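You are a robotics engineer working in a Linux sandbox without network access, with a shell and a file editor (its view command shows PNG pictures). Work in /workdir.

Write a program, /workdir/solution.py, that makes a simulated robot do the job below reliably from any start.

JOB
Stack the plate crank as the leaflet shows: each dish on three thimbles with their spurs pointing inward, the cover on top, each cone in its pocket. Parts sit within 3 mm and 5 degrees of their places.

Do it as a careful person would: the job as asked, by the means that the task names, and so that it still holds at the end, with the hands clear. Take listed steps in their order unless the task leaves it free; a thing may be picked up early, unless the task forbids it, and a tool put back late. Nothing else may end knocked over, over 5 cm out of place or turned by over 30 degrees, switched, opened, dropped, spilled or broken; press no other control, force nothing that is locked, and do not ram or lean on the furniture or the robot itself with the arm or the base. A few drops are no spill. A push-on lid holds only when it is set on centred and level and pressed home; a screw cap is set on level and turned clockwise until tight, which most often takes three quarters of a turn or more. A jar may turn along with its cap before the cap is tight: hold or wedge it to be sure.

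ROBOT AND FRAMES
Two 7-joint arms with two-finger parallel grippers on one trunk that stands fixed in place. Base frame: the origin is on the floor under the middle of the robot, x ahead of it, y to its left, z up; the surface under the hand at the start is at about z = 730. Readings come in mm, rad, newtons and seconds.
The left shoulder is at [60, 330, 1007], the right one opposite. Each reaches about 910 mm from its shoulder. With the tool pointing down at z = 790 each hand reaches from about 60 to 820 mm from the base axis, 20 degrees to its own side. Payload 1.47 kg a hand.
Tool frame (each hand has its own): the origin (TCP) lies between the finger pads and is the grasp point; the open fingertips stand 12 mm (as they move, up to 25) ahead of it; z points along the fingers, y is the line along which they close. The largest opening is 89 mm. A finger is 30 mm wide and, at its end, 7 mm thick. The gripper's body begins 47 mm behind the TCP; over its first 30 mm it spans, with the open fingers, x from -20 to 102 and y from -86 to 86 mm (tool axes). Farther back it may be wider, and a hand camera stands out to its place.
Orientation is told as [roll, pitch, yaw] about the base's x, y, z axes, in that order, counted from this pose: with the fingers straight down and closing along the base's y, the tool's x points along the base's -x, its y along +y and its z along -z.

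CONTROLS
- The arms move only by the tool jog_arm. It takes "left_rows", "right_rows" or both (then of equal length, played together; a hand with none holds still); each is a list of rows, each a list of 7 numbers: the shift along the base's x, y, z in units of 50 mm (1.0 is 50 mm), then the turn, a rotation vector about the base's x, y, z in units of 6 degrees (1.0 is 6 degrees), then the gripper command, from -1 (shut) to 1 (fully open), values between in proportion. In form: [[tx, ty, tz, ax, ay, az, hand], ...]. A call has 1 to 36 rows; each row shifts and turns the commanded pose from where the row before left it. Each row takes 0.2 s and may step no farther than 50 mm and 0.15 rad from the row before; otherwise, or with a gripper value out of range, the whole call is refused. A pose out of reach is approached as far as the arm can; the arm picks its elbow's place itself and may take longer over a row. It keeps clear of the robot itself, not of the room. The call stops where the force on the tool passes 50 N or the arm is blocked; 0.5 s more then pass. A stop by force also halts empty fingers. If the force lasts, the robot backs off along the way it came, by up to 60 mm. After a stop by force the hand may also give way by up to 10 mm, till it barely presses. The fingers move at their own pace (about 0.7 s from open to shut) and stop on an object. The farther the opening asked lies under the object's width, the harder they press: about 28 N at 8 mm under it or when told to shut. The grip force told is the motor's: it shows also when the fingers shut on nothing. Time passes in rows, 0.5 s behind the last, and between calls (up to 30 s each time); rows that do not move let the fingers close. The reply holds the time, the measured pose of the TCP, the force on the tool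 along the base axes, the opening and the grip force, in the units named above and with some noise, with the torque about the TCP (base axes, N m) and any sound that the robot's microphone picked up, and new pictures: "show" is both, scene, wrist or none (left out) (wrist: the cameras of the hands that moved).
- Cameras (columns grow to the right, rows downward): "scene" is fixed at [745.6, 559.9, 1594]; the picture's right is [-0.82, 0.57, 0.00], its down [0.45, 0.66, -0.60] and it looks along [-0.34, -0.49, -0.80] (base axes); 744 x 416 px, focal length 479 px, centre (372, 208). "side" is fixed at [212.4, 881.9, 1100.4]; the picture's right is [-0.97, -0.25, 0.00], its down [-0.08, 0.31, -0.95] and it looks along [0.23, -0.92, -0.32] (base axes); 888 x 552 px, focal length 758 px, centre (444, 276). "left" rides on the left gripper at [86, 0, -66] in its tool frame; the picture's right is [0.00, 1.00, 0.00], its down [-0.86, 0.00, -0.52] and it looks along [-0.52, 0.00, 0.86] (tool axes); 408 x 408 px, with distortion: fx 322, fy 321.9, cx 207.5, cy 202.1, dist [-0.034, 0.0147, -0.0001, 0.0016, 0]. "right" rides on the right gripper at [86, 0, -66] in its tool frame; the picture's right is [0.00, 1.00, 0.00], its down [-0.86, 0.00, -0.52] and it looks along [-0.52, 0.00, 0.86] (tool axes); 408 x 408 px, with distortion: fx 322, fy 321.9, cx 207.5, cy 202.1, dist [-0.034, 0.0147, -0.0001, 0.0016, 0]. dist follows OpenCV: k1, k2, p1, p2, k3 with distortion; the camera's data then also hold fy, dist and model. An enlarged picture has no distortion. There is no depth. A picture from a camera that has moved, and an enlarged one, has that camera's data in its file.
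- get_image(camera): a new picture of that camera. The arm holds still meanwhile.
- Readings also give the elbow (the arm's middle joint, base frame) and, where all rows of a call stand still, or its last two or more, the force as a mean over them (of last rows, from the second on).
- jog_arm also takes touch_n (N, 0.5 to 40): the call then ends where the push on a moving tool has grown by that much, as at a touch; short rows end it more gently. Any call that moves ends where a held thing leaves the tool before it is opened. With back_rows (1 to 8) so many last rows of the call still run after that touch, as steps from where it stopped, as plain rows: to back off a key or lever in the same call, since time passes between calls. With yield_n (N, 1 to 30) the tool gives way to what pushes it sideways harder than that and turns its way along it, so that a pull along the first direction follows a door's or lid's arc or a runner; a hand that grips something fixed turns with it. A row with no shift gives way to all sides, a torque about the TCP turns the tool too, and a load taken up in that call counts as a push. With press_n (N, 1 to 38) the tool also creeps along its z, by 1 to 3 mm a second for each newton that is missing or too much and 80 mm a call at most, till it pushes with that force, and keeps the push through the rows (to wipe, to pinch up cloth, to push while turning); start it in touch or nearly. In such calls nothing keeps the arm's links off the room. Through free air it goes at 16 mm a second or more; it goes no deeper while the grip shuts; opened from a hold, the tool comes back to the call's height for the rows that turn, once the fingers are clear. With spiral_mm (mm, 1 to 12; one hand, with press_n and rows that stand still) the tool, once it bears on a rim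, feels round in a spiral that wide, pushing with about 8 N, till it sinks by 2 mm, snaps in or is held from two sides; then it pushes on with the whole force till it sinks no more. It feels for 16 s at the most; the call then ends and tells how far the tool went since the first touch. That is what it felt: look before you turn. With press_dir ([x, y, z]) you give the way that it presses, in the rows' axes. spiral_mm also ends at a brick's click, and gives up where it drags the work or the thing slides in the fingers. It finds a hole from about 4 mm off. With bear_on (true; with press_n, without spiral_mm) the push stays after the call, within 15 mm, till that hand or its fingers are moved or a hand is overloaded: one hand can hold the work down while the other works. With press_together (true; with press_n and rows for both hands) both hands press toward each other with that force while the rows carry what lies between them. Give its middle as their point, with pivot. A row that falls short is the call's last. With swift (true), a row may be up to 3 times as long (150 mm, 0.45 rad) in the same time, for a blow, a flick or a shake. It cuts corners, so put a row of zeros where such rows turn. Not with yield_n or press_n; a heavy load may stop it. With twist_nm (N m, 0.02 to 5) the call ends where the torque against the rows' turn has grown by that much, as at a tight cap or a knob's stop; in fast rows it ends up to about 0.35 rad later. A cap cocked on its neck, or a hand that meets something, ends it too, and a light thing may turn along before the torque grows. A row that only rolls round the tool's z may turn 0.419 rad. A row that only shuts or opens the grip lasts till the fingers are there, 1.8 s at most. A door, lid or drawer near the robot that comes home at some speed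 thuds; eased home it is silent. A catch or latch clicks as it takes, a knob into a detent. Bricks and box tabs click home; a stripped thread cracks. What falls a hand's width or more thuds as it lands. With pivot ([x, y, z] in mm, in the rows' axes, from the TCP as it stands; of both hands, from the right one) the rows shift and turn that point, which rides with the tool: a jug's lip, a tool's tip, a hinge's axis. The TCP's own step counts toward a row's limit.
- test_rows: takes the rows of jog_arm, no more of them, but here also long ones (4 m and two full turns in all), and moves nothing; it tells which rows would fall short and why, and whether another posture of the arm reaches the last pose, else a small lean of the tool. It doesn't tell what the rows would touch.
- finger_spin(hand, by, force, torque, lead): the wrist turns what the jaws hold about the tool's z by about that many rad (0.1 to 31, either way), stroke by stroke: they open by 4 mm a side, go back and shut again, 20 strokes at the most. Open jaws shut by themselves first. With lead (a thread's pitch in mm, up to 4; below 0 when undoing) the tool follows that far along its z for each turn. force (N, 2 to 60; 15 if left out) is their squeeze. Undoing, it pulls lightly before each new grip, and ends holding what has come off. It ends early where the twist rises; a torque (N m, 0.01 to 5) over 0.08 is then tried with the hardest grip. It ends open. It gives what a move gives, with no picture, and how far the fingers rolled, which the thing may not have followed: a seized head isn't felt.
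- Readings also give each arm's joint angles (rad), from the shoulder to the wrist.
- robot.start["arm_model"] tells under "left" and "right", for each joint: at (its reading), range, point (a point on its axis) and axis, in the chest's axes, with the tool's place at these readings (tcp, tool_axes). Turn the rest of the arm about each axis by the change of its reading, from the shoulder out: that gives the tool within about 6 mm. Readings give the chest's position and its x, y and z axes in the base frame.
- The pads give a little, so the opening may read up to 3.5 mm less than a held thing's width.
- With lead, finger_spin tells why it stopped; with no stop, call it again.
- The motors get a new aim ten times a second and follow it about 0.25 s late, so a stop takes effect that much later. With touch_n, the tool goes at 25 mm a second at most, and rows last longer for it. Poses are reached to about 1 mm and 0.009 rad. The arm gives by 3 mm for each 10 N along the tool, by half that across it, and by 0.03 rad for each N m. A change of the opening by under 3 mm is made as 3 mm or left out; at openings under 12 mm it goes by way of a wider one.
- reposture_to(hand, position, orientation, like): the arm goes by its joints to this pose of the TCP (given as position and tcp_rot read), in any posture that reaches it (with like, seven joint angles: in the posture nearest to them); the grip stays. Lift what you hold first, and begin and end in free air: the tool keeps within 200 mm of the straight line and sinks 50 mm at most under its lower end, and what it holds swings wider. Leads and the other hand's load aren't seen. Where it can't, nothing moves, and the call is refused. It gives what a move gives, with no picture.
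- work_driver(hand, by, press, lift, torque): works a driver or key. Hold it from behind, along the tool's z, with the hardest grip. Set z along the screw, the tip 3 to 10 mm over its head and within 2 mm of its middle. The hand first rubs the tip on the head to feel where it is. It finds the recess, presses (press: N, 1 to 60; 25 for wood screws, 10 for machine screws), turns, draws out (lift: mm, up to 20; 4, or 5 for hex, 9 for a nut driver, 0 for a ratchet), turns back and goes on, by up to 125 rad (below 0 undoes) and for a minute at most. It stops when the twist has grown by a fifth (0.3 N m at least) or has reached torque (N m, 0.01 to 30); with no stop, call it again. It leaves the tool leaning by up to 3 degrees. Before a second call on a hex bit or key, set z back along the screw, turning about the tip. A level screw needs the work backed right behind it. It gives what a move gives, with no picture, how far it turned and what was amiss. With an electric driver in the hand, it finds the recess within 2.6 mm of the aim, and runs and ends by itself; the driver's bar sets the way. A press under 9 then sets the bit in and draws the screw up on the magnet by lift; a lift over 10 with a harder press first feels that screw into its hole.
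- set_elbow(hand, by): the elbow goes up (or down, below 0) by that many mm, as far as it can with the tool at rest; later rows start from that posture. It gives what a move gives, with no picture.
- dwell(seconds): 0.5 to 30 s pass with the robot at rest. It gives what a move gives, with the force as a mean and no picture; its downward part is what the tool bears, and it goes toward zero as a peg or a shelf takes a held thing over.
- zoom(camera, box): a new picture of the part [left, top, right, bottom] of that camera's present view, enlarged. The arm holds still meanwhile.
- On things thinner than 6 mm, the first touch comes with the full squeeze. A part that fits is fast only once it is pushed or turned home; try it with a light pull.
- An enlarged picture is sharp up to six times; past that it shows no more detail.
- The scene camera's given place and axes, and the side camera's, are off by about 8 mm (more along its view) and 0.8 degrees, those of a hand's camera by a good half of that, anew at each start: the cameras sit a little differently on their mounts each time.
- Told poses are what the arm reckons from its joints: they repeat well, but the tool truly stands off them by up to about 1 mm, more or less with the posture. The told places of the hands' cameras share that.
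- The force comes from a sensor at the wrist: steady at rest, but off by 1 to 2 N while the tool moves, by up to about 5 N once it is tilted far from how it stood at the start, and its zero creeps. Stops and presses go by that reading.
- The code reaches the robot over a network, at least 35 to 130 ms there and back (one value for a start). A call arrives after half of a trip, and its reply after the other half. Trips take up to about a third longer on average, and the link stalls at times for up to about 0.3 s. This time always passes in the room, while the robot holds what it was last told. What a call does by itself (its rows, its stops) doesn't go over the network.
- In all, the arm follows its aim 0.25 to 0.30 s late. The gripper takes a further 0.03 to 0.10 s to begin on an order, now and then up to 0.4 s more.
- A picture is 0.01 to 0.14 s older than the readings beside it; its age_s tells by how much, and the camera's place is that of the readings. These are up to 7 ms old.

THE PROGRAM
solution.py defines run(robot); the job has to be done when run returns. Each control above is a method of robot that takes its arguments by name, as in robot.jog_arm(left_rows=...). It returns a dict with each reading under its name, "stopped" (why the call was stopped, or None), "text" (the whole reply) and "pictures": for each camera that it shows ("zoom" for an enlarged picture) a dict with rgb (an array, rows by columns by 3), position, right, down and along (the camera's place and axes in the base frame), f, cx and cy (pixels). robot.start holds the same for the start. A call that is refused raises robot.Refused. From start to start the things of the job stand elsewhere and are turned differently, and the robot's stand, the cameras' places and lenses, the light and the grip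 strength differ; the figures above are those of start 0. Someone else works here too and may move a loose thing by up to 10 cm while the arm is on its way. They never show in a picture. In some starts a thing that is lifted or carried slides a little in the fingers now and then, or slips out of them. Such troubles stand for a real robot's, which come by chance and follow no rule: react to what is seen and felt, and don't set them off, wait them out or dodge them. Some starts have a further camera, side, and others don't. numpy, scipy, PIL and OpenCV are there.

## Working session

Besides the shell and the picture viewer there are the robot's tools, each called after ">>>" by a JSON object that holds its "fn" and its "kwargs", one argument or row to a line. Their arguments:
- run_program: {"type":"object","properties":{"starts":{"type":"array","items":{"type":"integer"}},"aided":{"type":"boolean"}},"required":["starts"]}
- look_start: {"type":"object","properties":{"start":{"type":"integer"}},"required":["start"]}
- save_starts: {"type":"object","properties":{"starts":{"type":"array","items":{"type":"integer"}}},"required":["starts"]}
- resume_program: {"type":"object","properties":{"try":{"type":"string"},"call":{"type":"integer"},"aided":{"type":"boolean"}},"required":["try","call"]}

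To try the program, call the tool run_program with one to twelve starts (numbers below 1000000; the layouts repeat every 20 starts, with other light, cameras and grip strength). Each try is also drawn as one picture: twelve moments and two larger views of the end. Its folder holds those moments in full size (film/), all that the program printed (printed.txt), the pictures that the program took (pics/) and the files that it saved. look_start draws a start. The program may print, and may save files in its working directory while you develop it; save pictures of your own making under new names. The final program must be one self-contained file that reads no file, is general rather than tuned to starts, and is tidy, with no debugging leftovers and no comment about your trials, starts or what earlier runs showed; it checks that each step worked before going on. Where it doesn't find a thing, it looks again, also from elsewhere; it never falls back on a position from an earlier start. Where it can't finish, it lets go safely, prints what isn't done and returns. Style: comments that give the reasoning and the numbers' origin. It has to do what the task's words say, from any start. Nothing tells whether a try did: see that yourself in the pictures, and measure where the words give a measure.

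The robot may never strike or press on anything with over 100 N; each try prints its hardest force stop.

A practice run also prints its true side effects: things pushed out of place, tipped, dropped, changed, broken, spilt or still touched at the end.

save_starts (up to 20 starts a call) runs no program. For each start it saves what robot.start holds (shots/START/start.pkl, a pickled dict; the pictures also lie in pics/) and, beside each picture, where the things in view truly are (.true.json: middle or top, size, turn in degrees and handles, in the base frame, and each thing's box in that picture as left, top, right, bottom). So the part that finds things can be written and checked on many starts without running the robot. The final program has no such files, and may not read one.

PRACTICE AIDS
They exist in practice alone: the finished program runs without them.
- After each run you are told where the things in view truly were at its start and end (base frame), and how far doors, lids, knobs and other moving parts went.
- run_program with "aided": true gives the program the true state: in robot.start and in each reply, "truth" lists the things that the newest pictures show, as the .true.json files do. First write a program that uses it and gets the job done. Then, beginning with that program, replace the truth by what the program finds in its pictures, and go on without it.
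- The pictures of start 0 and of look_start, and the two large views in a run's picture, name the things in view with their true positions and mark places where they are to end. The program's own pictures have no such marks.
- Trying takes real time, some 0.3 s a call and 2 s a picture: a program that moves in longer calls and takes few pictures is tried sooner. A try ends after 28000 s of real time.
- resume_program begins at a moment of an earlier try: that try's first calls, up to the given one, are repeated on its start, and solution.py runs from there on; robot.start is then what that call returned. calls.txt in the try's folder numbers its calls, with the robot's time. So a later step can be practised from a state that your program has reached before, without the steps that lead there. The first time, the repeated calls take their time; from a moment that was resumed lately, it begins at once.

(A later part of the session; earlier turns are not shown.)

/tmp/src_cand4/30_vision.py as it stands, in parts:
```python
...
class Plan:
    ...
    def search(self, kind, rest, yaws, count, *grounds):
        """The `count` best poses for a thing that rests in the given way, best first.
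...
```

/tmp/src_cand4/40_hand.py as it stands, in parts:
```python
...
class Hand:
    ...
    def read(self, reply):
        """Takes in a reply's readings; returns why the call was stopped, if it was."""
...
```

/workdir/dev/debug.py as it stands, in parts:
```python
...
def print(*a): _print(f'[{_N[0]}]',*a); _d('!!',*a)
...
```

```bash
cd /workdir && cat src/60_grasps.py; python3 - <<'E'
import glob,re
for f in sorted(glob.glob('/workdir/runs/0[3-6]*/debug.txt')):
    L=open(f).read().split('\n'); last=None
    for i,l in enumerate(L):
        m=re.search(r'fingers 0 ([\d.]+)',l)
        if m and 2<float(m.group(1))<14:
            # previous feel opening 24?
            if 'feel' in L[i-1] and re.search(r' 2[3-5]\.\d$',L[i-1]):
                plan=[x for x in L[:i] if ' w9.5' in x][-1:]
                p=re.search(r'L\d+/\d+ w9.5 az-?\d+ lean-?\d+ at\[.*?\]',plan[0]).group(0) if plan else ''
                nxt=[x for x in L[i+1:i+8] if '!!' in x or 'fingers' in x][:1]
                print(f.split('/')[3],m.group(1),p,'|',nxt[0][:90] if nxt else '')
E
```

```text
# ----------------------------------------------------------------------------------------------
# Choosing a grasp that suits both the place where a part lies and the place where it goes
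# ----------------------------------------------------------------------------------------------

# Costs only rank the options: 1 is a slight drawback, and 3 one that is worth a detour.
# tool: the tool's pose in the part's frame; width: what the jaws then hold; opening: before that.
Grasp = collections.namedtuple('Grasp', 'cost tool width opening')
Move = collections.namedtuple('Move', 'cost hand grasp start goal')


def grasps(point, azimuth, width, play, floor, top, leans, slides=(0,), cost=0.0):
    """Level jaws on an upright line through `point`, with the camera toward `azimuth`.

    The jaws come down `play` mm clear of each side. The fingers reach down to the height `floor`
    and the gripped faces end at `top`; they have to hold at least 4 mm. The hand may lean about
    the jaws' line, and the part may sit `slide` mm off the middle of the 31 mm pads.
    """
    for lean, slide in itertools.product(leans, slides):
        turn = about('z', azimuth + 180) @ DOWN @ about('y', lean)
        height = floor + 15.5 * abs(turn[2, 0]) + slide * turn[2, 0]
        if top - height >= 4:
            lost = (height - floor) / (top - floor)
            tool = pose((*point, height) - turn @ (slide, 0, fingertips(0)), turn)
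            yield Grasp(cost + 3 * lost + abs(slide) / 20, tool, width, width + 2 * play)


def placing_grasps():
    """Grasps that hold a part in a well-known pose and leave it free to go into its place."""
    table = collections.defaultdict(list)
    # A thimble: the tips stay 3 mm above the spur. With the spur about 60 degrees to one side, the
    # camera sees both it and the peg below; from 90 degrees on, a finger hides it.
    for azimuth in range(-75, 76, 15):
        table['thimble'] += grasps((0, 0), azimuth, 22, 7, SPUR_TOP + 3, 29, (0, -15, 15, -30, 30),
                                   cost=((abs(azimuth) - 60) / 50) ** 2)
    # A dish is wider than the jaws open, so they pinch its wall. The flat inner pad meets it with
    # its edges, 37 mm from the middle, and the outer one at 45 mm. The tips stay 3 mm over its floor.
    for azimuth in (-90, 90):
        table['dish'] += grasps((41, 0), azimuth, 8, 8, 7.5, 16.5, (0, -10, 10))
    # The cover: by its knob, with the tips 3 mm above its arms.
    for azimuth in range(0, 360, 15):
        table['cover'] += grasps((0, 0), azimuth, 25.5, 7, 10.5, 25, (0, -15, 15))
    # A cone: by its foot, with the tips 2 mm above the rack. One pad lies on a slanted side, which
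    # settles at 16 degrees, and the other on the far corner; or both lie on the parallel sides.
    leans, slides = (0, -8, 8, -15, 15, -22, 22, -30, 30), (0, -5, 5, -9, 9)
    for half_turn in (0, 180):
        for side in (-1, 1):
            table['cone'] += grasps((4.9, -side), half_turn + 16.1 * side, 21, 5, 7.5, 15.5, leans, slides)
        table['cone'] += grasps((0, 0), half_turn + 90, 16, 5, 7.5, 15.5, leans, slides)
    return table


def makeshift_grasps():
    """Grasps that only serve to bring a part to a spot where a placing grasp gets at it."""
    table = collections.defaultdict(list)
    # A cone whose foot is hemmed in: by its spire, one pad on a face and one on the far edge.
    for (point, azimuth), half_turn in itertools.product((((-1, 0), 90), ((1, -2), 31), ((1, 2), -31)), (0, 180)):
        table['cone'] += grasps(point, azimuth + half_turn, 9.5, 8, 19, 57, (0, -15, 15, -30, 30), cost=2.0)
    # A fallen part: across its axis, with the tips 2 mm above the ground and clear of the spur or
    # the foot. A hand that leans toward the part's top can stand it up by leaning the other way;
    # with the camera underneath it can lean 35 degrees at most. In a tight spot: end to end.
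    # Each way (azimuth, lean) has its own height on the part, at which the pads' middle crosses it.
    ways = (0, 0), (180, 0), (0, -28), (0, -35), (180, 55), (180, 62)
    for kind, width, heights in (('thimble', 22, (28, 28, 21, 18, 13, 12)), ('cone', 9.5, (34, 34, 32, 31, 27, 25))):
        for rest in RESTS[kind][1:]:
            own = [grasp for (azimuth, lean), height in zip(ways, heights)
                   for grasp in grasps(moved(rest, (0, 0, height))[:2], azimuth, width, 7, 2, 40, [lean])]
            own += [grasp for azimuth in (-90, 90)
                    for grasp in grasps((0, 0), azimuth, 2 * SHAPES[kind].half[2], 6, 2, 40, [0], (0, -9, 9), 2.0)]
            table[kind] += [grasp._replace(tool=inv(rest) @ grasp.tool) for grasp in own]
    return table


PLACING, MAKESHIFT = placing_grasps(), makeshift_grasps()
# Turns about its own axis that leave a part as it is: where it lies, and in its place. A dish's
# grip (its +x side) has to come down between two columns, which stand at 60, 180 and 300 degrees.
ALIKE = {'dish': range(0, 360, 15)}
ALIKE_IN_PLACE = {'dish': (0, 120, 240), 'cover': (0, 120, 240)}


def crowding(bench, tool, opening, but, room=4.0):
    """How tight it is for a hand that comes straight down to this pose; infinite if it can't.

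    The `room` needed covers a part's measured place (2 mm), the arm (1 mm) and the hand's model.
    From 14 mm on, more room is no better.
    """
    # The wrist's bend stands out 120 mm from the hand's model; the wall is 300 mm behind the board.
    wrist = moved(tool, WRIST)
    if bench.inside_board(wrist) < -170 or any(norm(t.corners - wrist, axis=1).min() < 120 for t in bench.stack):
        return np.inf
    shape = hand_shape(round(opening))
    # Heights are known better than outlines, so 3 mm less room will do underneath.
    gaps = bench.gaps(shape, lifted(tool, 3), but)
    for height in (20, 45, 80):
        if gaps.min() >= room:
            gaps = np.minimum(gaps, bench.gaps(shape, lifted(tool, height), but))
    return np.sum((np.maximum(0, 14 - gaps) / 6) ** 2) if gaps.min() >= room else np.inf


def choose_move(bench, hands, thing, offered, goals, shunned, reaches):
    """The easiest way to take a part to one of the goals with one of the offered grasps, or None.

    `hands` and `goals` pair each with a cost of its own; `shunned` are tool poses that have failed,
    and none is tried a third time. `reaches`, if given, has the last word on whether a hand can
    follow a list of poses.
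    """
    starts = [thing.pose @ flat(yaw=yaw) for yaw in ALIKE.get(thing.kind, [0])]
    options = []
    for (cost, hand), grasp in itertools.product(hands, offered):
        # The jaws' line has to be within 24 degrees of level, or one finger meets the ground first.
        takes, puts = ([(extra + hand.strain(at @ grasp.tool), at) for extra, at in end
                        if abs((at @ grasp.tool)[2, 1]) < 0.4] for end in ([(0, at) for at in starts], goals))
        options += [Move(cost + grasp.cost + a + b, hand, grasp, start, goal)
                    for (a, start), (b, goal) in itertools.product(takes, puts) if a + b < np.inf]
    options.sort(key=lambda move: move.cost)
    known, out_of_reach = {}, collections.defaultdict(set)

    def tightness(move, at):
        """The further cost of one end of a move."""
        key = id(at), id(move.grasp)
        if key in out_of_reach[move.hand]:
            return np.inf
        if key not in known:
            tool = at @ move.grasp.tool
            repeats = sum(alike(tool, bad, doubt(12, 12, 10, 20)) for bad in shunned)
            known[key] = crowding(bench, tool, move.grasp.opening, thing) + 3 * repeats if repeats < 2 else np.inf
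        # Where an arm has fallen short, the like poses will mostly be out of its reach as well.
        return known[key] + 0.3 * len(out_of_reach[move.hand])

    for _ in range(20):
        # The room round the hand is slow to work out, so only for options that may still win.
        best, least = None, np.inf
        for move in options:
            cost = move.cost
            if cost >= least:
                break
            cost += tightness(move, move.start)
            if cost < least and cost + tightness(move, move.goal) < least:
                best, least = move, cost + tightness(move, move.goal)
        if best is None:
            return None
        take, put = best.start @ best.grasp.tool, best.goal @ best.grasp.tool
        way = [lifted(take, 100), take, lifted(take, 100), lifted(put, 60), put]
        if not reaches or reaches(best.hand, way):
            return best._replace(cost=least)
        end = best.goal if reaches(best.hand, way[:2]) else best.start
        out_of_reach[best.hand].add((id(end), id(best.grasp)))
    return None
031_start72 7.6  | [161 270s]   fingers 0 7.6 [ 0.1 -0.3 -0.8]
031_start72 7.6  | [235 380s]   fingers 0 7.6 [ 0.2 -0.4 -0.7]
031_start72 7.6  | [309 491s]   fingers 0 7.6 [ 0.1 -0.3 -0.9]
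031_start72 7.6  | [384 607s]   fingers 0 7.6 [ 0.  -0.1 -1.1]
031_start73 7.2  | 
031_start73 7.6  | [219 350s]   fingers 0 7.6 [ 0.3 -0.2 -0.9]
031_start73 7.6  | [292 464s]   fingers 0 7.6 [-0.2 -0.1 -1.1]
031_start73 7.2  | [369 590s]   fingers 0 7.2 [ 0.1 -0.2 -0.6]
031_start74 7.2  | [139 221s]   fingers 0 7.2 [ 0.1  0.  -1.2]
031_start74 7.2  | [215 330s]   fingers 0 7.2 [ 0.2 -0.5  0.4]
031_start74 7.2  | [288 435s]   fingers 0 7.2 [ 0.3 -0.3  0.2]
031_start74 7.2  | [363 550s]   fingers 0 7.2 [-0.5  0.1 -0.5]
031_start75 7.0  | [150 237s]   fingers 0 7.0 [-0.1  0.  -0.7]
031_start75 7.0  | [224 344s]   fingers 0 7.0 [ 0.   0.  -0.8]
031_start75 7.0  | [300 468s]   fingers 0 7.0 [ 0.1  0.6 -0.8]
031_start75 7.8  | [390 607s]   fingers 0 7.8 [ 0.2  0.  -1. ]
031_start75 11.1 L0/0 w9.5 az149 lean0 at[ 1.  2. 44.] | [487 783s]   fingers 19.5 20.0 [ 0.4  0.2 -0.2]
032_start76 7.2  | [141 246s]   fingers 0 7.2 [ 0.1 -0.3 -0.4]
032_start76 7.2  | [213 361s]   fingers 0 7.2 [-0.1  0.2 -0.7]
032_start76 7.6  | [287 475s]   fingers 0 7.6 [ 0.2  0.1 -0.5]
032_start76 7.2  | 
032_start77 7.3  | [146 246s]   fingers 0 7.3 [ 0.   0.4 -1.6]
032_start77 7.3  | [241 381s]   fingers 0 7.3 [ 0.4 -0.1 -0.5]
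032_start77 7.3  | [315 492s]   fingers 0 7.3 [ 0.2 -0.1 -0.4]
032_start77 7.3  | [390 610s]   fingers 0 7.3 [ 0.3  0.3 -1.9]
032_start77 11.2 L0/0 w9.5 az-31 lean0 at[ 1.  2. 44.] | [443 763s]   fingers 19.5 19.9 [0.5 0.  0.2]
034_start43 7.3  | [143 230s]   fingers 0 7.3 [-0.4 -0.2 -0.5]
034_start43 7.5  | [217 334s]   fingers 0 7.5 [-0.5 -0.1 -0.5]
034_start43 7.5  | [289 443s]   fingers 0 7.5 [-0.8 -0.1 -0.3]
034_start43 7.3  | [364 562s]   fingers 0 7.3 [ 0.1  0.4 -0.1]
034_start60 7.1  | [162 259s]   fingers 0 7.1 [-0.6  0.1 -0.4]
034_start60 7.1  | [237 366s]   fingers 0 7.1 [ 0.   0.  -0.7]
034_start60 7.1  | [310 473s]   fingers 0 7.1 [ 0.1 -0.1 -1. ]
034_start60 7.1  | [407 611s]   fingers 0 7.1 [-1.   0.9 -1. ]
034_start61 7.3  | [150 252s]   fingers 0 7.3 [-0.1 -0.5 -0.5]
034_start61 7.3  | [226 367s]   fingers 0 7.3 [-0.2 -0.1 -0.3]
034_start61 7.3  | [298 484s]   fingers 0 7.3 [ 0.1 -0.3 -0.7]
034_start61 7.3  | [374 602s]   fingers 0 7.3 [-0.4 -0.6 -0.6]
034_start76 7.2  | [146 250s]   fingers 0 7.2 [ 0.1  0.1 -0.6]
034_start76 7.2  | [219 365s]   fingers 0 7.2 [ 0.   0.2 -0.7]
034_start76 7.2  | [291 475s]   fingers 0 7.2 [ 0.5 -0.3  0. ]
034_start76 7.2  | [374 606s]   fingers 0 7.2 [ 0.1  0.5 -0.6]
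036_start101 7.1  | [135 222s]   fingers 0 0.0 [-0.3  0.1 -0.4]
036_start101 7.1  | [158 252s]   fingers 0 0.0 [-0.4  0.4 -0.3]
036_start101 7.1  | [197 307s]   fingers 0 7.1 [-0.3  0.1 -0.9]
036_start101 7.6  | [215 340s]   fingers 0 7.6 [-0.4  0.1 -1. ]
036_start101 7.1  | [238 376s]   fingers 0 7.1 [ 0.2 -0.1 -1.1]
036_start101 7.1  | [253 397s]   fingers 0 7.1 [ 0.2  0.  -1.2]
036_start102 7.1  | [139 231s]   fingers 0 0.0 [-0.2  0.3  0.2]
036_start103 7.2  | [146 240s]   fingers 0 0.0 [-0.3  0.   0. ]
036_start103 7.2  | [163 268s]   fingers 0 0.0 [-0.6  0.3  0.1]
036_start103 7.2  | [183 303s]   fingers 0 7.2 [-0.1 -0.3 -0.9]
036_start103 7.2  | [198 325s]   fingers 0 7.2 [-0.3 -0.1 -1.1]
036_start103 7.2  | [213 349s]   fingers 0 7.2 [ 0.5 -0.4 -1.1]
036_start103 7.2  | [232 382s]   fingers 0 7.2 [ 0.   0.  -0.7]
036_start103 7.2  | [247 404s]   fingers 0 7.2 [-0.1  0.  -0.7]
036_start103 7.2  | [264 432s]   fingers 0 7.2 [ 0.  -0.1 -0.6]
036_start103 7.6  | [280 454s]   fingers 0 7.6 [-0.1 -0.3 -0.5]
036_start103 7.6  | [295 476s]   fingers 0 7.6 [-0.2 -0.1 -0.7]
036_start103 7.2  | [310 498s]   fingers 0 7.2 [ 0.   0.1 -0.9]
036_start103 7.6  | [327 520s]   fingers 0 7.2 [-0.3 -0.1 -0.8]
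036_start104 7.2  | [140 232s]   fingers 0 0.0 [-0.1  0.   0. ]
036_start104 7.7  | [193 327s]   fingers 0 0.0 [ 0.  -0.3  0.1]
036_start105 7.6  | [141 237s]   fingers 0 0.0 [-0.4 -0.4  0.4]
036_start105 7.1  | [166 278s]   fingers 0 0.0 [-0.1 -0.4  0.1]
036_start105 7.6  | [188 306s]   fingers 0 7.6 [-0.3 -0.4 -0.5]
036_start105 7.1  | [272 434s]   fingers 0 0.0 [-0.2  0.1  0.6]
036_start105 7.1  | [298 478s]   fingers 0 0.0 [-0.1 -0.4  0.7]
036_start105 7.1  | [326 524s]   fingers 0 7.1 [-0.2 -0.5  0.3]
036_start105 7.6  | [399 636s]   fingers 0 0.0 [ 0.1 -0.5  0.5]
036_start107 7.2  | [144 240s]   fingers 0 0.0 [ 0.1 -0.2 -0.3]
036_start107 7.2  | [164 269s]   fingers 0 0.0 [ 0.  -0.1 -0.2]
036_start107 7.2  | [182 294s]   fingers 0 7.2 [ 0.2  0.1 -1.2]
036_start107 7.2  | [198 316s]   fingers 0 7.2 [ 0.2  0.  -1.1]
036_start107 7.2  | [213 340s]   fingers 0 7.2 [-0.1  0.2 -1.2]
036_start107 7.6  | [232 374s]   fingers 0 7.6 [ 0.  -0.1 -0.9]
036_start107 7.2  | [248 399s]   fingers 0 7.2 [ 0.3 -0.2 -1. ]
036_start107 7.2  | [275 440s] !! Trying again: the base doesn't show.
036_start107 7.6  | [308 495s]   fingers 0 7.2 [ 0.2 -0.4 -0.8]
036_start107 7.2  | [323 518s]   fingers 0 7.2 [ 0.2 -0.3 -0.9]
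037_start101 7.1  | [136 226s]   fingers 0 0.0 [-0.4  0.3 -0.4]
037_start101 7.1  | [169 272s]   fingers 18 18.4 [-0.5  0.  -0.1]
037_start101 7.1  | [190 304s]   fingers 0 7.1 [-0.4  0.1 -1. ]
037_start101 7.1  | [263 412s]   fingers 0 0.0 [ 0.4  0.2 -0.2]
037_start102 7.1  | [160 258s]   fingers 0 0.0 [-0.4  0.2  0.2]
037_start102 8.0  | [188 301s]   fingers 18 18.4 [-0.3  0.1  0.1]
037_start102 7.7  | [336 521s]   fingers 0 7.7 [ 0.   0.2 -0.5]
037_start102 7.1  | [413 634s]   fingers 0 0.0 [0.1 0.4 0. ]
037_start102 7.1  | [491 770s]   fingers 18 18.4 [ 0.   0.6 -0.1]
037_start102 7.1  | [538 859s]   fingers 18 18.4 [-0.2  0.6  0. ]
037_start102 7.7  | [577 920s]   fingers 0 7.7 [-0.2  0.6 -0.6]
037_start102 7.1  | [650 1030s]   fingers 0 7.1 [-0.4  0.6 -0.5]
037_start102 7.1  | [726 1146s]   fingers 0 0.0 [-0.3  0.3  0.1]
037_start102 7.1  | [1041 1679s]   fingers 18 18.4 [-0.3  0.4  0.1]
037_start102 7.7  | [1064 1721s]   fingers 18 18.9 [-0.2  0.5 -0.2]
037_start102 7.1  | [1160 1890s]   fingers 18 18.4 [-0.1  0.6  0. ]
037_start103 7.2  | [143 237s]   fingers 0 0.0 [-0.1 -0.1  0. ]
037_start103 7.2  | [174 293s]   fingers 18 18.4 [-0.2 -0.2  0.4]
037_start104 7.7  | [138 231s]   fingers 0 0.0 [-0.1  0.1  0. ]
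< truncated lines 248-318 >
...7.2  | [295 472s]   fingers 0 7.2 [-0.1  0.2  0. ]
038_start117 7.2  | [370 589s]   fingers 0 7.2 [-0.1  0.1 -0.7]
038_start117 11.2 L0/0 w9.5 az-31 lean0 at[ 1.  2. 44.] | [459 769s]   fingers 19.5 20.0 [-0.5  0.5  1. ]
038_start118 7.2  | [183 307s]   fingers 0 7.2 [ 0.3  0.1 -0.9]
038_start118 7.2  | [307 509s]   fingers 0 7.2 [ 0.  0. -1.]
038_start118 7.7  | [383 628s]   fingers 0 7.7 [ 1.1  0.4 -0.8]
038_start118 7.7  | [458 747s]   fingers 0 7.7 [-0.3  0.1 -1. ]
038_start119 7.0  | [144 244s]   fingers 0 7.0 [-0.3 -0.5 -0.6]
038_start119 7.0  | [220 354s]   fingers 0 7.0 [-0.1 -0.1 -0.2]
038_start119 7.0  | [295 481s]   fingers 0 7.0 [-0.2 -0.1 -0.5]
038_start119 7.0  | [369 605s]   fingers 0 7.0 [ 0.4 -0.1  0. ]
038_start121 7.3  | [228 388s]   fingers 0 7.3 [ 0.2  0.3 -0.4]
038_start121 7.3  | [303 504s]   fingers 0 7.3 [-0.9  0.3 -1. ]
038_start121 7.3  | [381 631s]   fingers 0 7.3 [-0.5  0.  -0.8]
038_start121 7.3  | [459 756s]   fingers 0 7.3 [ 0.3  0.3 -0.7]
039_start114 7.2  | [175 285s]   fingers 0 7.2 [-0.4 -0.2 -1.3]
039_start114 7.2  | [280 464s]   fingers 0 7.2 [-1.   0.6 -0.1]
039_start114 7.6  | [383 656s]   fingers 0 7.6 [-1.2  0.3  0. ]
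039_start114 7.2  | 
039_start115 7.0  | [167 278s]   fingers 0 7.0 [ 0.3  0.2 -0.6]
039_start115 7.0  | [273 462s]   fingers 0 7.0 [ 0.4  0.6 -0.8]
039_start115 7.0  | [378 663s]   fingers 0 7.0 [ 0.2  0.3 -1.4]
039_start115 7.4  | [483 873s]   fingers 0 7.4 [-0.2 -0.1 -0.8]
039_start116 7.6  | [165 299s]   fingers 0 7.6 [ 0.2  0.2 -0.3]
039_start116 7.2  | [272 496s]   fingers 0 7.2 [ 0.3 -0.1 -0.3]
039_start116 7.6  | [380 709s]   fingers 0 7.6 [ 0.2 -0.2 -0.3]
039_start116 7.6  | [489 917s]   fingers 0 7.6 [ 0.2 -0.3 -0.8]
039_start118 7.2  | [168 296s]   fingers 0 7.2 [ 0.3  0.1 -0.8]
039_start118 7.2  | [274 487s]   fingers 0 7.2 [-0.1  0.3 -1. ]
039_start118 7.2  | [378 689s]   fingers 0 7.2 [ 0.6  0.5 -0.9]
039_start118 7.7  | [481 888s]   fingers 0 7.7 [-0.2  0.  -1.3]
039_start122 7.3  | [175 308s]   fingers 0 7.3 [ 0.5  0.5 -1.1]
039_start122 7.6  | [309 538s]   fingers 0 7.6 [ 0.3  0.2 -1.3]
039_start122 7.6  | [429 752s]   fingers 0 7.6 [-0.1  0.3 -0.9]
039_start122 7.3  | 
039_start122 9.9 L35/55 w9.5 az-180 lean55 at[23. -0. 45.] | [665 1192s]   fingers 19.5 19.5 [-0.6 -1.1  0.6]
039_start122 11.2 L0/0 w9.5 az31 lean0 at[ 1. -2. 44.] | [714 1302s]   fingers 19.5 19.5 [-0.1  0.6  0.3]
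039_start123 7.2  | [190 328s]   fingers 0 7.2 [ 0.  -0.2 -1. ]
039_start123 7.2  | [298 529s]   fingers 0 7.2 [ 0.3 -0.3 -1.2]
039_start123 7.2  | [401 730s]   fingers 0 7.2 [ 0.  -0.9 -1. ]
039_start123 7.2  | [507 945s]   fingers 0 7.2 [-0.6 -0.5 -0.8]
043_start116 7.2  | [159 262s]   fingers 0 7.2 [ 0.6  0.1 -0.9]
043_start116 7.2  | 
043_start116 7.2  | [326 517s]   fingers 0 7.2 [ 0.1 -0.1 -0.8]
043_start116 7.2  | [468 744s]   fingers 0 7.2 [-0.2 -0.1 -0.7]
043_start118 7.7  | [173 278s]   fingers 0 7.7 [ 0.4  0.1 -1.1]
043_start118 7.2  | [266 418s]   fingers 0 7.2 [ 0.2  0.2 -1.2]
043_start118 7.2  | [352 549s]   fingers 0 7.2 [ 1.   0.5 -0.6]
043_start118 7.7  | [442 686s]   fingers 0 7.7 [-0.3  0.5 -1. ]
043_start121 7.7  | [166 266s]   fingers 0 7.7 [-0.1  0.2 -0.6]
043_start121 7.7  | [252 393s]   fingers 0 7.7 [-0.8 -0.1 -0.9]
043_start121 7.7  | [337 523s]   fingers 0 7.7 [-0.8  0.3 -0.9]
043_start121 7.7  | [427 659s]   fingers 0 7.7 [ 0.8  0.4 -0.4]
043_start124 7.0  | [169 272s]   fingers 0 7.0 [ 0.1  0.2 -1. ]
043_start124 7.0  | [255 401s]   fingers 0 7.0 [-0.3  0.3 -0.7]
043_start124 7.4  | [338 523s]   fingers 0 7.4 [-0.4  0.3 -0.9]
043_start124 7.0  | [427 659s]   fingers 0 7.0 [ 0.   0.1 -1.6]
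043_start125 7.2  | [192 299s]   fingers 0 7.2 [ 0.   0.1 -0.6]
043_start125 7.2  | [274 418s]   fingers 0 7.2 [ 0.2  0.1 -0.4]
043_start125 7.2  | [358 544s]   fingers 0 7.2 [ 0.5  0.1 -0.6]
043_start125 7.2  | [454 679s]   fingers 0 7.2 [ 0.4  0.1 -0.1]
043_start126 7.7  | [162 246s]   fingers 0 7.7 [ 0.   0.1 -0.3]
043_start126 7.7  | [248 365s]   fingers 0 7.7 [-0.5  0.1 -0.9]
043_start126 7.7  | [332 484s]   fingers 0 7.7 [-0.4 -0.1 -0.8]
043_start126 7.7  | [424 620s]   fingers 0 7.7 [ 0.1  0.2 -0.6]
043_start126 10.8 L0/0 w9.5 az-90 lean0 at[-1.  0. 44.] | [518 807s]   fingers 19.5 19.7 [-0.5  0.   0.3]
043_start127 7.0  | [165 272s]   fingers 0 7.0 [ 0.7  0.  -1. ]
043_start127 7.0  | [241 381s]   fingers 0 7.0 [ 0.2  0.2 -0.8]
043_start127 7.0  | [326 517s]   fingers 0 7.0 [ 0.4 -0.1 -0.7]
043_start127 7.0  | [416 655s]   fingers 0 7.0 [ 0.4 -0.1 -1.1]
043_start129 7.2  | [171 272s]   fingers 0 7.2 [ 0.3  0.1 -1.2]
043_start129 7.2  | [251 390s]   fingers 0 7.2 [ 0.3  0.2 -0.8]
043_start129 7.2  | 
043_start129 7.2  | [424 665s]   fingers 0 7.2 [ 0.6  0.4 -0.8]
043_start130 7.1  | [200 319s]   fingers 0 7.1 [0.2 0.8 0.2]
043_start130 7.6  | [282 440s]   fingers 0 7.6 [ 0.2  0.6 -0.3]
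043_start130 7.1  | [369 564s]   fingers 0 7.1 [ 0.1  0.2 -0.8]
043_start130 7.1  | [462 696s]   fingers 0 7.1 [ 0.7 -0.1 -0.5]
043_start131 7.2  | [168 253s]   fingers 0 7.2 [-0.1 -0.6 -0.3]
043_start131 7.2  | [248 368s]   fingers 0 7.2 [-0.2 -0.8 -0.3]
043_start131 7.6  | [330 484s]   fingers 0 7.6 [-0.6 -0.5 -0.1]
043_start131 7.2  | [420 612s]   fingers 0 7.2 [ 0.2  0.2 -0.9]
043_start132 7.6  | [178 264s]   fingers 0 7.6 [-0.2  0.3 -0.7]
043_start132 7.3  | [261 377s]   fingers 0 7.3 [-0.1  0.4 -1. ]
043_start132 7.3  | [350 502s]   fingers 0 7.3 [ 0.2  0.2 -0.8]
043_start132 7.3  | [436 626s]   fingers 0 7.3 [ 0.1  0.4 -0.8]
043_start133 7.2  | [171 268s]   fingers 0 7.2 [-0.3  0.  -1.2]
043_start133 7.2  | [264 391s]   fingers 0 7.2 [-0.3 -0.1 -0.8]
043_start133 7.2  | [347 511s]   fingers 0 7.2 [-0.1  0.2 -1. ]
043_start133 7.2  | [448 664s]   fingers 0 7.2 [-0.4 -0.3 -1.2]
046_start149 7.7  | [182 431s]   fingers 0 7.7 [-0.1 -0.4 -1. ]
046_start149 7.1  | [263 548s]   fingers 0 7.1 [-0.2 -0.6 -0.8]
046_start149 7.7  | [346 674s]   fingers 0 7.7 [-0.3 -0.4 -1.2]
046_start149 7.1  | [433 813s]   fingers 0 7.1 [-0.3 -0.6 -1.3]
046_start149 7.1  | [718 1364s]   fingers 18 18.9 [-0.1 -0.8 -0.2]
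047_start149 7.1  | [182 425s]   fingers 0 7.1 [-0.1 -0.5 -0.8]
047_start149 7.7  | [262 543s]   fingers 0 7.7 [-0.1 -0.5 -0.9]
047_start149 7.7  | [347 673s]   fingers 0 7.7 [-0.3 -0.4 -0.8]
047_start149 7.1  | [433 810s]   fingers 0 7.1 [ 0.  -0.5 -1.3]
048_start150 7.3  | [163 276s]   fingers 0 7.3 [ 0.3 -0.1 -0.6]
048_start150 7.3  | [246 399s]   fingers 0 7.3 [ 0.4 -0.1 -0.5]
048_start150 7.3  | [327 517s]   fingers 0 7.3 [ 0.3 -0.2 -0.5]
048_start150 7.3  | [424 656s]   fingers 0 7.3 [-0.3  0.6 -1. ]
048_start151 7.2  | [174 280s]   fingers 0 7.2 [ 0.1  0.3 -0.5]
048_start151 7.2  | [254 401s]   fingers 0 7.2 [-0.1  0.2 -0.6]
048_start151 7.2  | [336 524s]   fingers 0 7.2 [ 0.   0.1 -0.6]
048_start151 7.2  | [426 659s]   fingers 0 7.2 [ 0.6  0.  -0.7]
048_start152 7.7  | [182 270s]   fingers 0 7.7 [ 0.2  0.  -0.5]
048_start152 7.0  | [264 380s]   fingers 0 7.0 [ 0.   0.2 -0.4]
048_start152 7.0  | [346 499s]   fingers 0 7.0 [-0.3  0.2 -0.5]
048_start152 7.0  | [436 627s]   fingers 0 7.0 [-0.2  0.  -1. ]
048_start153 7.0  | [178 298s]   fingers 0 7.0 [-0.8 -0.2 -0.7]
048_start153 7.7  | [266 423s]   fingers 0 7.7 [-0.4  0.2 -0.4]
048_start153 7.7  | [348 546s]   fingers 0 7.7 [-1.1  0.2 -0.4]
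048_start153 7.0  | [451 707s]   fingers 0 7.0 [-0.2 -0.2 -1. ]
048_start154 7.2  | [171 251s]   fingers 0 7.2 [-0.4 -0.7 -0.6]
048_start154 7.7  | [256 366s]   fingers 0 7.7 [-0.6 -0.3 -1. ]
048_start154 7.2  | [339 482s]   fingers 0 7.2 [-0.6  0.2 -1.4]
048_start154 7.2  | [432 609s]   fingers 0 7.2 [-0.3  0.2  0. ]
048_start155 7.1  | [172 262s]   fingers 0 7.1 [-0.2  0.1 -0.9]
048_start155 7.1  | [279 420s]   fingers 0 7.1 [-0.5 -0.1 -1.2]
048_start155 7.1  | [365 554s]   fingers 0 7.1 [-0.1  0.2 -0.8]
048_start155 7.6  | [469 706s]   fingers 0 7.6 [-0.1  0.1 -1. ]
048_start155 11.3 L0/0 w9.5 az149 lean0 at[ 1.  2. 44.] | [567 886s]   fingers 19.5 20.0 [ 0.   0.1 -0.1]
048_start156 7.2  | [172 271s]   fingers 0 7.2 [-0.3  0.3 -1. ]
048_start156 7.2  | [257 396s]   fingers 0 7.2 [-0.4  0.  -1. ]
048_start156 7.6  | [343 520s]   fingers 0 7.6 [-0.4  0.  -0.9]
048_start156 7.6  | [428 649s]   fingers 0 7.6 [-0.8 -0.1 -0.8]
048_start158 7.1  | [179 277s]   fingers 0 7.1 [ 0.  -0.1 -0.4]
048_start158 7.1  | 
048_start158 7.1  | [396 590s]   fingers 0 7.1 [-0.1 -0.6 -1.4]
048_start158 7.6  | [487 719s]   fingers 0 7.6 [ 0.3 -0.5 -0.4]
048_start166 7.2  | [171 278s]   fingers 0 7.2 [ 0.1  0.  -1.4]
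048_start166 7.2  | [252 392s]   fingers 0 7.2 [-0.2 -0.2 -1.4]
048_start166 7.2  | [334 512s]   fingers 0 7.2 [-0.2 -0.4 -1. ]
048_start166 7.2  | [424 644s]   fingers 0 7.2 [ 0.  -0.1 -0.7]
048_start166 10.8 L0/0 w9.5 az-90 lean0 at[-1.  0. 44.] | [518 834s]   fingers 19.5 19.2 [ 0.1 -0.4 -0.4]
048_start167 7.7  | [173 276s]   fingers 0 7.7 [-0.4 -0.1 -0.2]
048_start167 7.3  | [249 384s]   fingers 0 7.3 [-0.5  0.   0. ]
048_start167 7.7  | [332 508s]   fingers 0 7.7 [-0.8  0.  -0.3]
048_start167 7.7  | [424 646s]   fingers 0 7.7 [ 0.4 -0.1 -0.5]
048_start168 7.2  | [170 263s]   fingers 0 7.2 [-0.2 -0.3 -0.6]
048_start168 7.2  | [261 392s]   fingers 0 7.2 [-0.1 -0.5 -0.6]
048_start168 7.2  | [357 524s]   fingers 0 7.2 [ 0.3 -0.2 -0.3]
048_start168 7.5  | [450 671s]   fingers 0 7.5 [-0.1 -0.7 -1. ]
048_start168 7.5 L29/35 w9.5 az-73 lean-35 at[  6. -20.  47.] | [608 987s] !! Trying again: the right hand ended 33 mm from its goal (stopped in row 4 (ri
048_start168 8.1 L28/62 w9.5 az0 lean62 at[-23.  -0.  44.] | [667 1139s]   fingers 19.5 19.7 [ 0.  -0.8  0.5]
048_start169 7.1  | [171 263s]   fingers 0 7.1 [-0.1 -0.1  0. ]
048_start169 7.1  | [251 373s]   fingers 0 7.1 [-0.3 -0.1  0.6]
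048_start169 7.1  | [336 496s]   fingers 0 7.1 [-0.2  0.   0.1]
048_start169 7.1  | [424 629s]   fingers 0 7.1 [-0.4  0.2  0. ]
056_start208 7.7  | [192 294s]   fingers 0 7.7 [ 0.1 -0.1 -0.9]
056_start208 7.2  | [276 414s]   fingers 0 7.2 [ 0.1  0.7 -0.4]
056_start208 7.2  | [370 543s]   fingers 0 7.2 [ 0.2 -0.1 -1.1]
056_start208 7.7  | [461 684s]   fingers 0 7.7 [ 0.4  0.2 -0.9]
056_start208 8.0 L29/35 w9.5 az-73 lean-35 at[  6. -20.  47.] | [606 998s]   fingers 19.5 19.5 [ 1.8  0.6 -0.2]
058_start170 7.7  | [242 300s]   fingers 0 7.7 [ 0.5  0.1 -0.8]
058_start170 7.0  | [380 479s]   fingers 0 7.0 [ 0.3 -0.1 -0.6]
058_start170 7.0  | [478 621s]   fingers 0 7.0 [ 1.1  0.  -0.4]
058_start170 7.0  | [598 784s]   fingers 0 7.0 [ 0.9 -0.3 -0.2]
058_start171 7.4  | [184 283s]   fingers 0 7.4 [-0.1  0.  -0.3]
058_start171 7.0  | [277 422s]   fingers 0 7.0 [ 0.1  0.  -0.1]
058_start171 7.0  | [403 611s]   fingers 0 7.0 [-0.1 -0.2 -0.1]
058_start171 7.0  | [504 755s]   fingers 0 7.0 [0.2 0.2 0.5]
061_start170 7.7  | [191 304s]   fingers 0 7.7 [ 0.6  0.  -0.8]
061_start170 7.0  | [283 444s]   fingers 0 7.0 [ 0.7 -0.1 -0.8]
061_start170 7.0  | [387 585s]   fingers 0 7.0 [ 0.9 -0.1 -0.7]
061_start170 7.7  | [486 732s]   fingers 0 7.7 [ 1.2 -0.1 -0.3]
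061_start183 7.2  | [189 299s]   fingers 0 7.2 [ 0.1  0.1 -0.6]
061_start183 7.2  | [311 512s]   fingers 0 7.2 [ 0.   0.2 -0.9]
061_start183 7.2  | [403 651s]   fingers 0 7.2 [-0.2  0.6 -0.7]
061_start183 7.5  | [506 800s]   fingers 0 7.5 [-0.3  0.6 -0.4]
061_start186 7.8  | [175 278s]   fingers 0 7.8 [ 0.  -0.1 -0.8]
061_start186 7.0  | [267 406s]   fingers 0 7.0 [ 0.1 -0.1 -1.1]
061_start186 7.0  | [391 589s]   fingers 0 7.0 [-0.4 -0.2 -1.4]
061_start186 7.0  | [489 729s]   fingers 0 7.0 [ 0.1 -0.3 -1.5]
061_start186 10.0 L15/15 w9.5 az-90 lean15 at[-1.  6. 47.] | [588 915s]   fingers 19.5 19.6 [-0.1  0.1 -0.7]
061_start208 7.2  | [167 257s]   fingers 0 7.2 [-0.1 -0.2 -0.9]
061_start208 7.2  | [253 376s]   fingers 0 7.2 [ 0.1  0.6 -0.4]
061_start208 7.2  | [348 506s]   fingers 0 7.2 [ 0.3 -0.1 -1.1]
061_start208 7.7  | [439 648s]   fingers 0 7.2 [ 0.5  0.1 -0.7]
061_start208 8.0 L29/35 w9.5 az-73 lean-35 at[  6. -20.  47.] | [597 961s]   fingers 19.5 19.5 [ 1.8  0.9 -0.2]
062_start175 7.6  | [194 307s]   fingers 0 7.6 [ 0.2 -0.4 -0.7]
062_start175 7.3  | [286 441s]   fingers 0 7.3 [-0.1 -0.4 -0.6]
062_start175 7.3  | [380 583s]   fingers 0 7.3 [ 0.3 -0.6 -0.6]
062_start175 7.3  | [475 724s]   fingers 0 7.3 [ 0.2 -1.3 -0.4]
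062_start175 10.9 L0/0 w9.5 az-90 lean0 at[-1.  0. 44.] | [575 903s]   fingers 19.5 19.5 [-0.3  0.6  0.2]
062_start183 7.2  | [186 299s]   fingers 0 7.2 [ 0.1 -0.2 -0.7]
062_start183 7.2  | [278 436s]   fingers 0 7.2 [-0.2  0.2 -0.8]
062_start183 7.2  | [369 572s]   fingers 0 7.2 [-0.3  0.4 -0.6]
062_start183 7.2  | [477 726s]   fingers 0 7.2 [-0.5  0.5 -0.4]
062_start188 7.7  | [175 288s]   fingers 0 7.7 [ 0.4 -0.1 -0.7]
062_start188 7.3  | [254 400s]   fingers 0 7.3 [ 0.  -0.3 -0.9]
062_start188 7.7  | [355 543s]   fingers 0 7.7 [ 0.  -0.3 -0.9]
062_start188 7.3  | [450 699s]   fingers 0 7.3 [-0.3 -0.3 -0.9]
062_start188 8.4 L29/35 w9.5 az-73 lean-35 at[  6. -20.  47.] | [632 1056s]   fingers 19.5 20.0 [0.  0.2 0. ]
062_start189 7.2  | [172 293s]   fingers 0 7.2 [-0.2 -0.2 -0.7]
062_start189 7.2  | [261 428s]   fingers 0 7.2 [ 0.   0.2 -0.6]
062_start189 7.2  | [356 575s]   fingers 0 7.2 [-0.4  0.1 -0.9]
062_start189 7.2  | [451 715s]   fingers 0 7.2 [-0.5  0.  -1.1]
063_start183 7.2  | [172 266s]   fingers 0 7.2 [ 0.2  0.1 -1.4]
063_start183 7.2  | [253 383s]   fingers 0 7.2 [ 0.6  0.4 -1.1]
063_start183 7.2  | [335 501s]   fingers 0 7.2 [ 0.6  0.2 -1.3]
063_start183 7.2  | [428 630s]   fingers 0 7.2 [-0.1  0.3 -1. ]
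063_start188 7.3  | [169 268s]   fingers 0 7.3 [ 0.4 -0.2 -0.5]
063_start188 7.3  | [258 404s]   fingers 0 7.3 [-0.1 -0.2 -0.7]
063_start188 7.3  | [353 532s]   fingers 0 7.3 [ 0.2  0.2 -0.9]
063_start188 7.3  | [444 673s]   fingers 0 7.3 [-0.2 -0.2 -0.8]
063_start188 6.8 L34/35 w9.5 az-73 lean-35 at[  6. -20.  47.] | [610 972s] !! Trying again: the right hand ended 1 mm from its goal (stopped in row 2 (rig
063_start188 5.9 L35/55 w9.5 az107 lean55 at[  7. -22.  45.] | [668 1104s] !! Trying again: the right hand ended 1 mm from its goal (stopped in row 2 (ri
063_start188 9.9 L55/35 w9.5 az0 lean-35 at[21.  0. 47.] | [724 1239s]   fingers 19.5 19.6 [ 0.  -0.5  0.3]
063_start189 7.2  | [175 288s]   fingers 0 7.2 [ 0.5  0.5 -1.3]
063_start189 7.2  | [255 404s]   fingers 0 7.2 [-0.1  0.1 -0.5]
063_start189 7.5  | [340 534s]   fingers 0 7.5 [-0.2  0.6 -0.2]
063_start189 7.2  | [427 671s]   fingers 0 7.2 [ 0.2  0.4 -0.7]
063_start192 7.1  | [177 268s]   fingers 0 7.1 [ 0.  -0.6 -0.8]
063_start192 7.1  | [260 379s]   fingers 0 7.1 [ 0.5 -0.5 -0.7]
063_start192 7.7  | [368 525s]   fingers 0 7.7 [ 1.   0.  -0.8]
063_start192 7.1  | [457 648s]   fingers 0 7.1 [ 1.2 -0.1 -1.3]
063_start195 7.7  | [181 283s]   fingers 0 7.7 [-0.1  0.  -0.6]
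063_start195 7.3  | [260 396s]   fingers 0 7.3 [-0.2 -0.2 -0.7]
063_start195 7.3  | [344 525s]   fingers 0 7.3 [-0.2  0.  -0.9]
063_start195 7.3  | [440 665s]   fingers 0 7.3 [-0.1 -0.2 -0.8]
063_start195 11.2 L0/0 w9.5 az149 lean0 at[ 1.  2. 44.] | [531 821s]   fingers 19.5 20.0 [ 0.1  0.3 -0.7]
```

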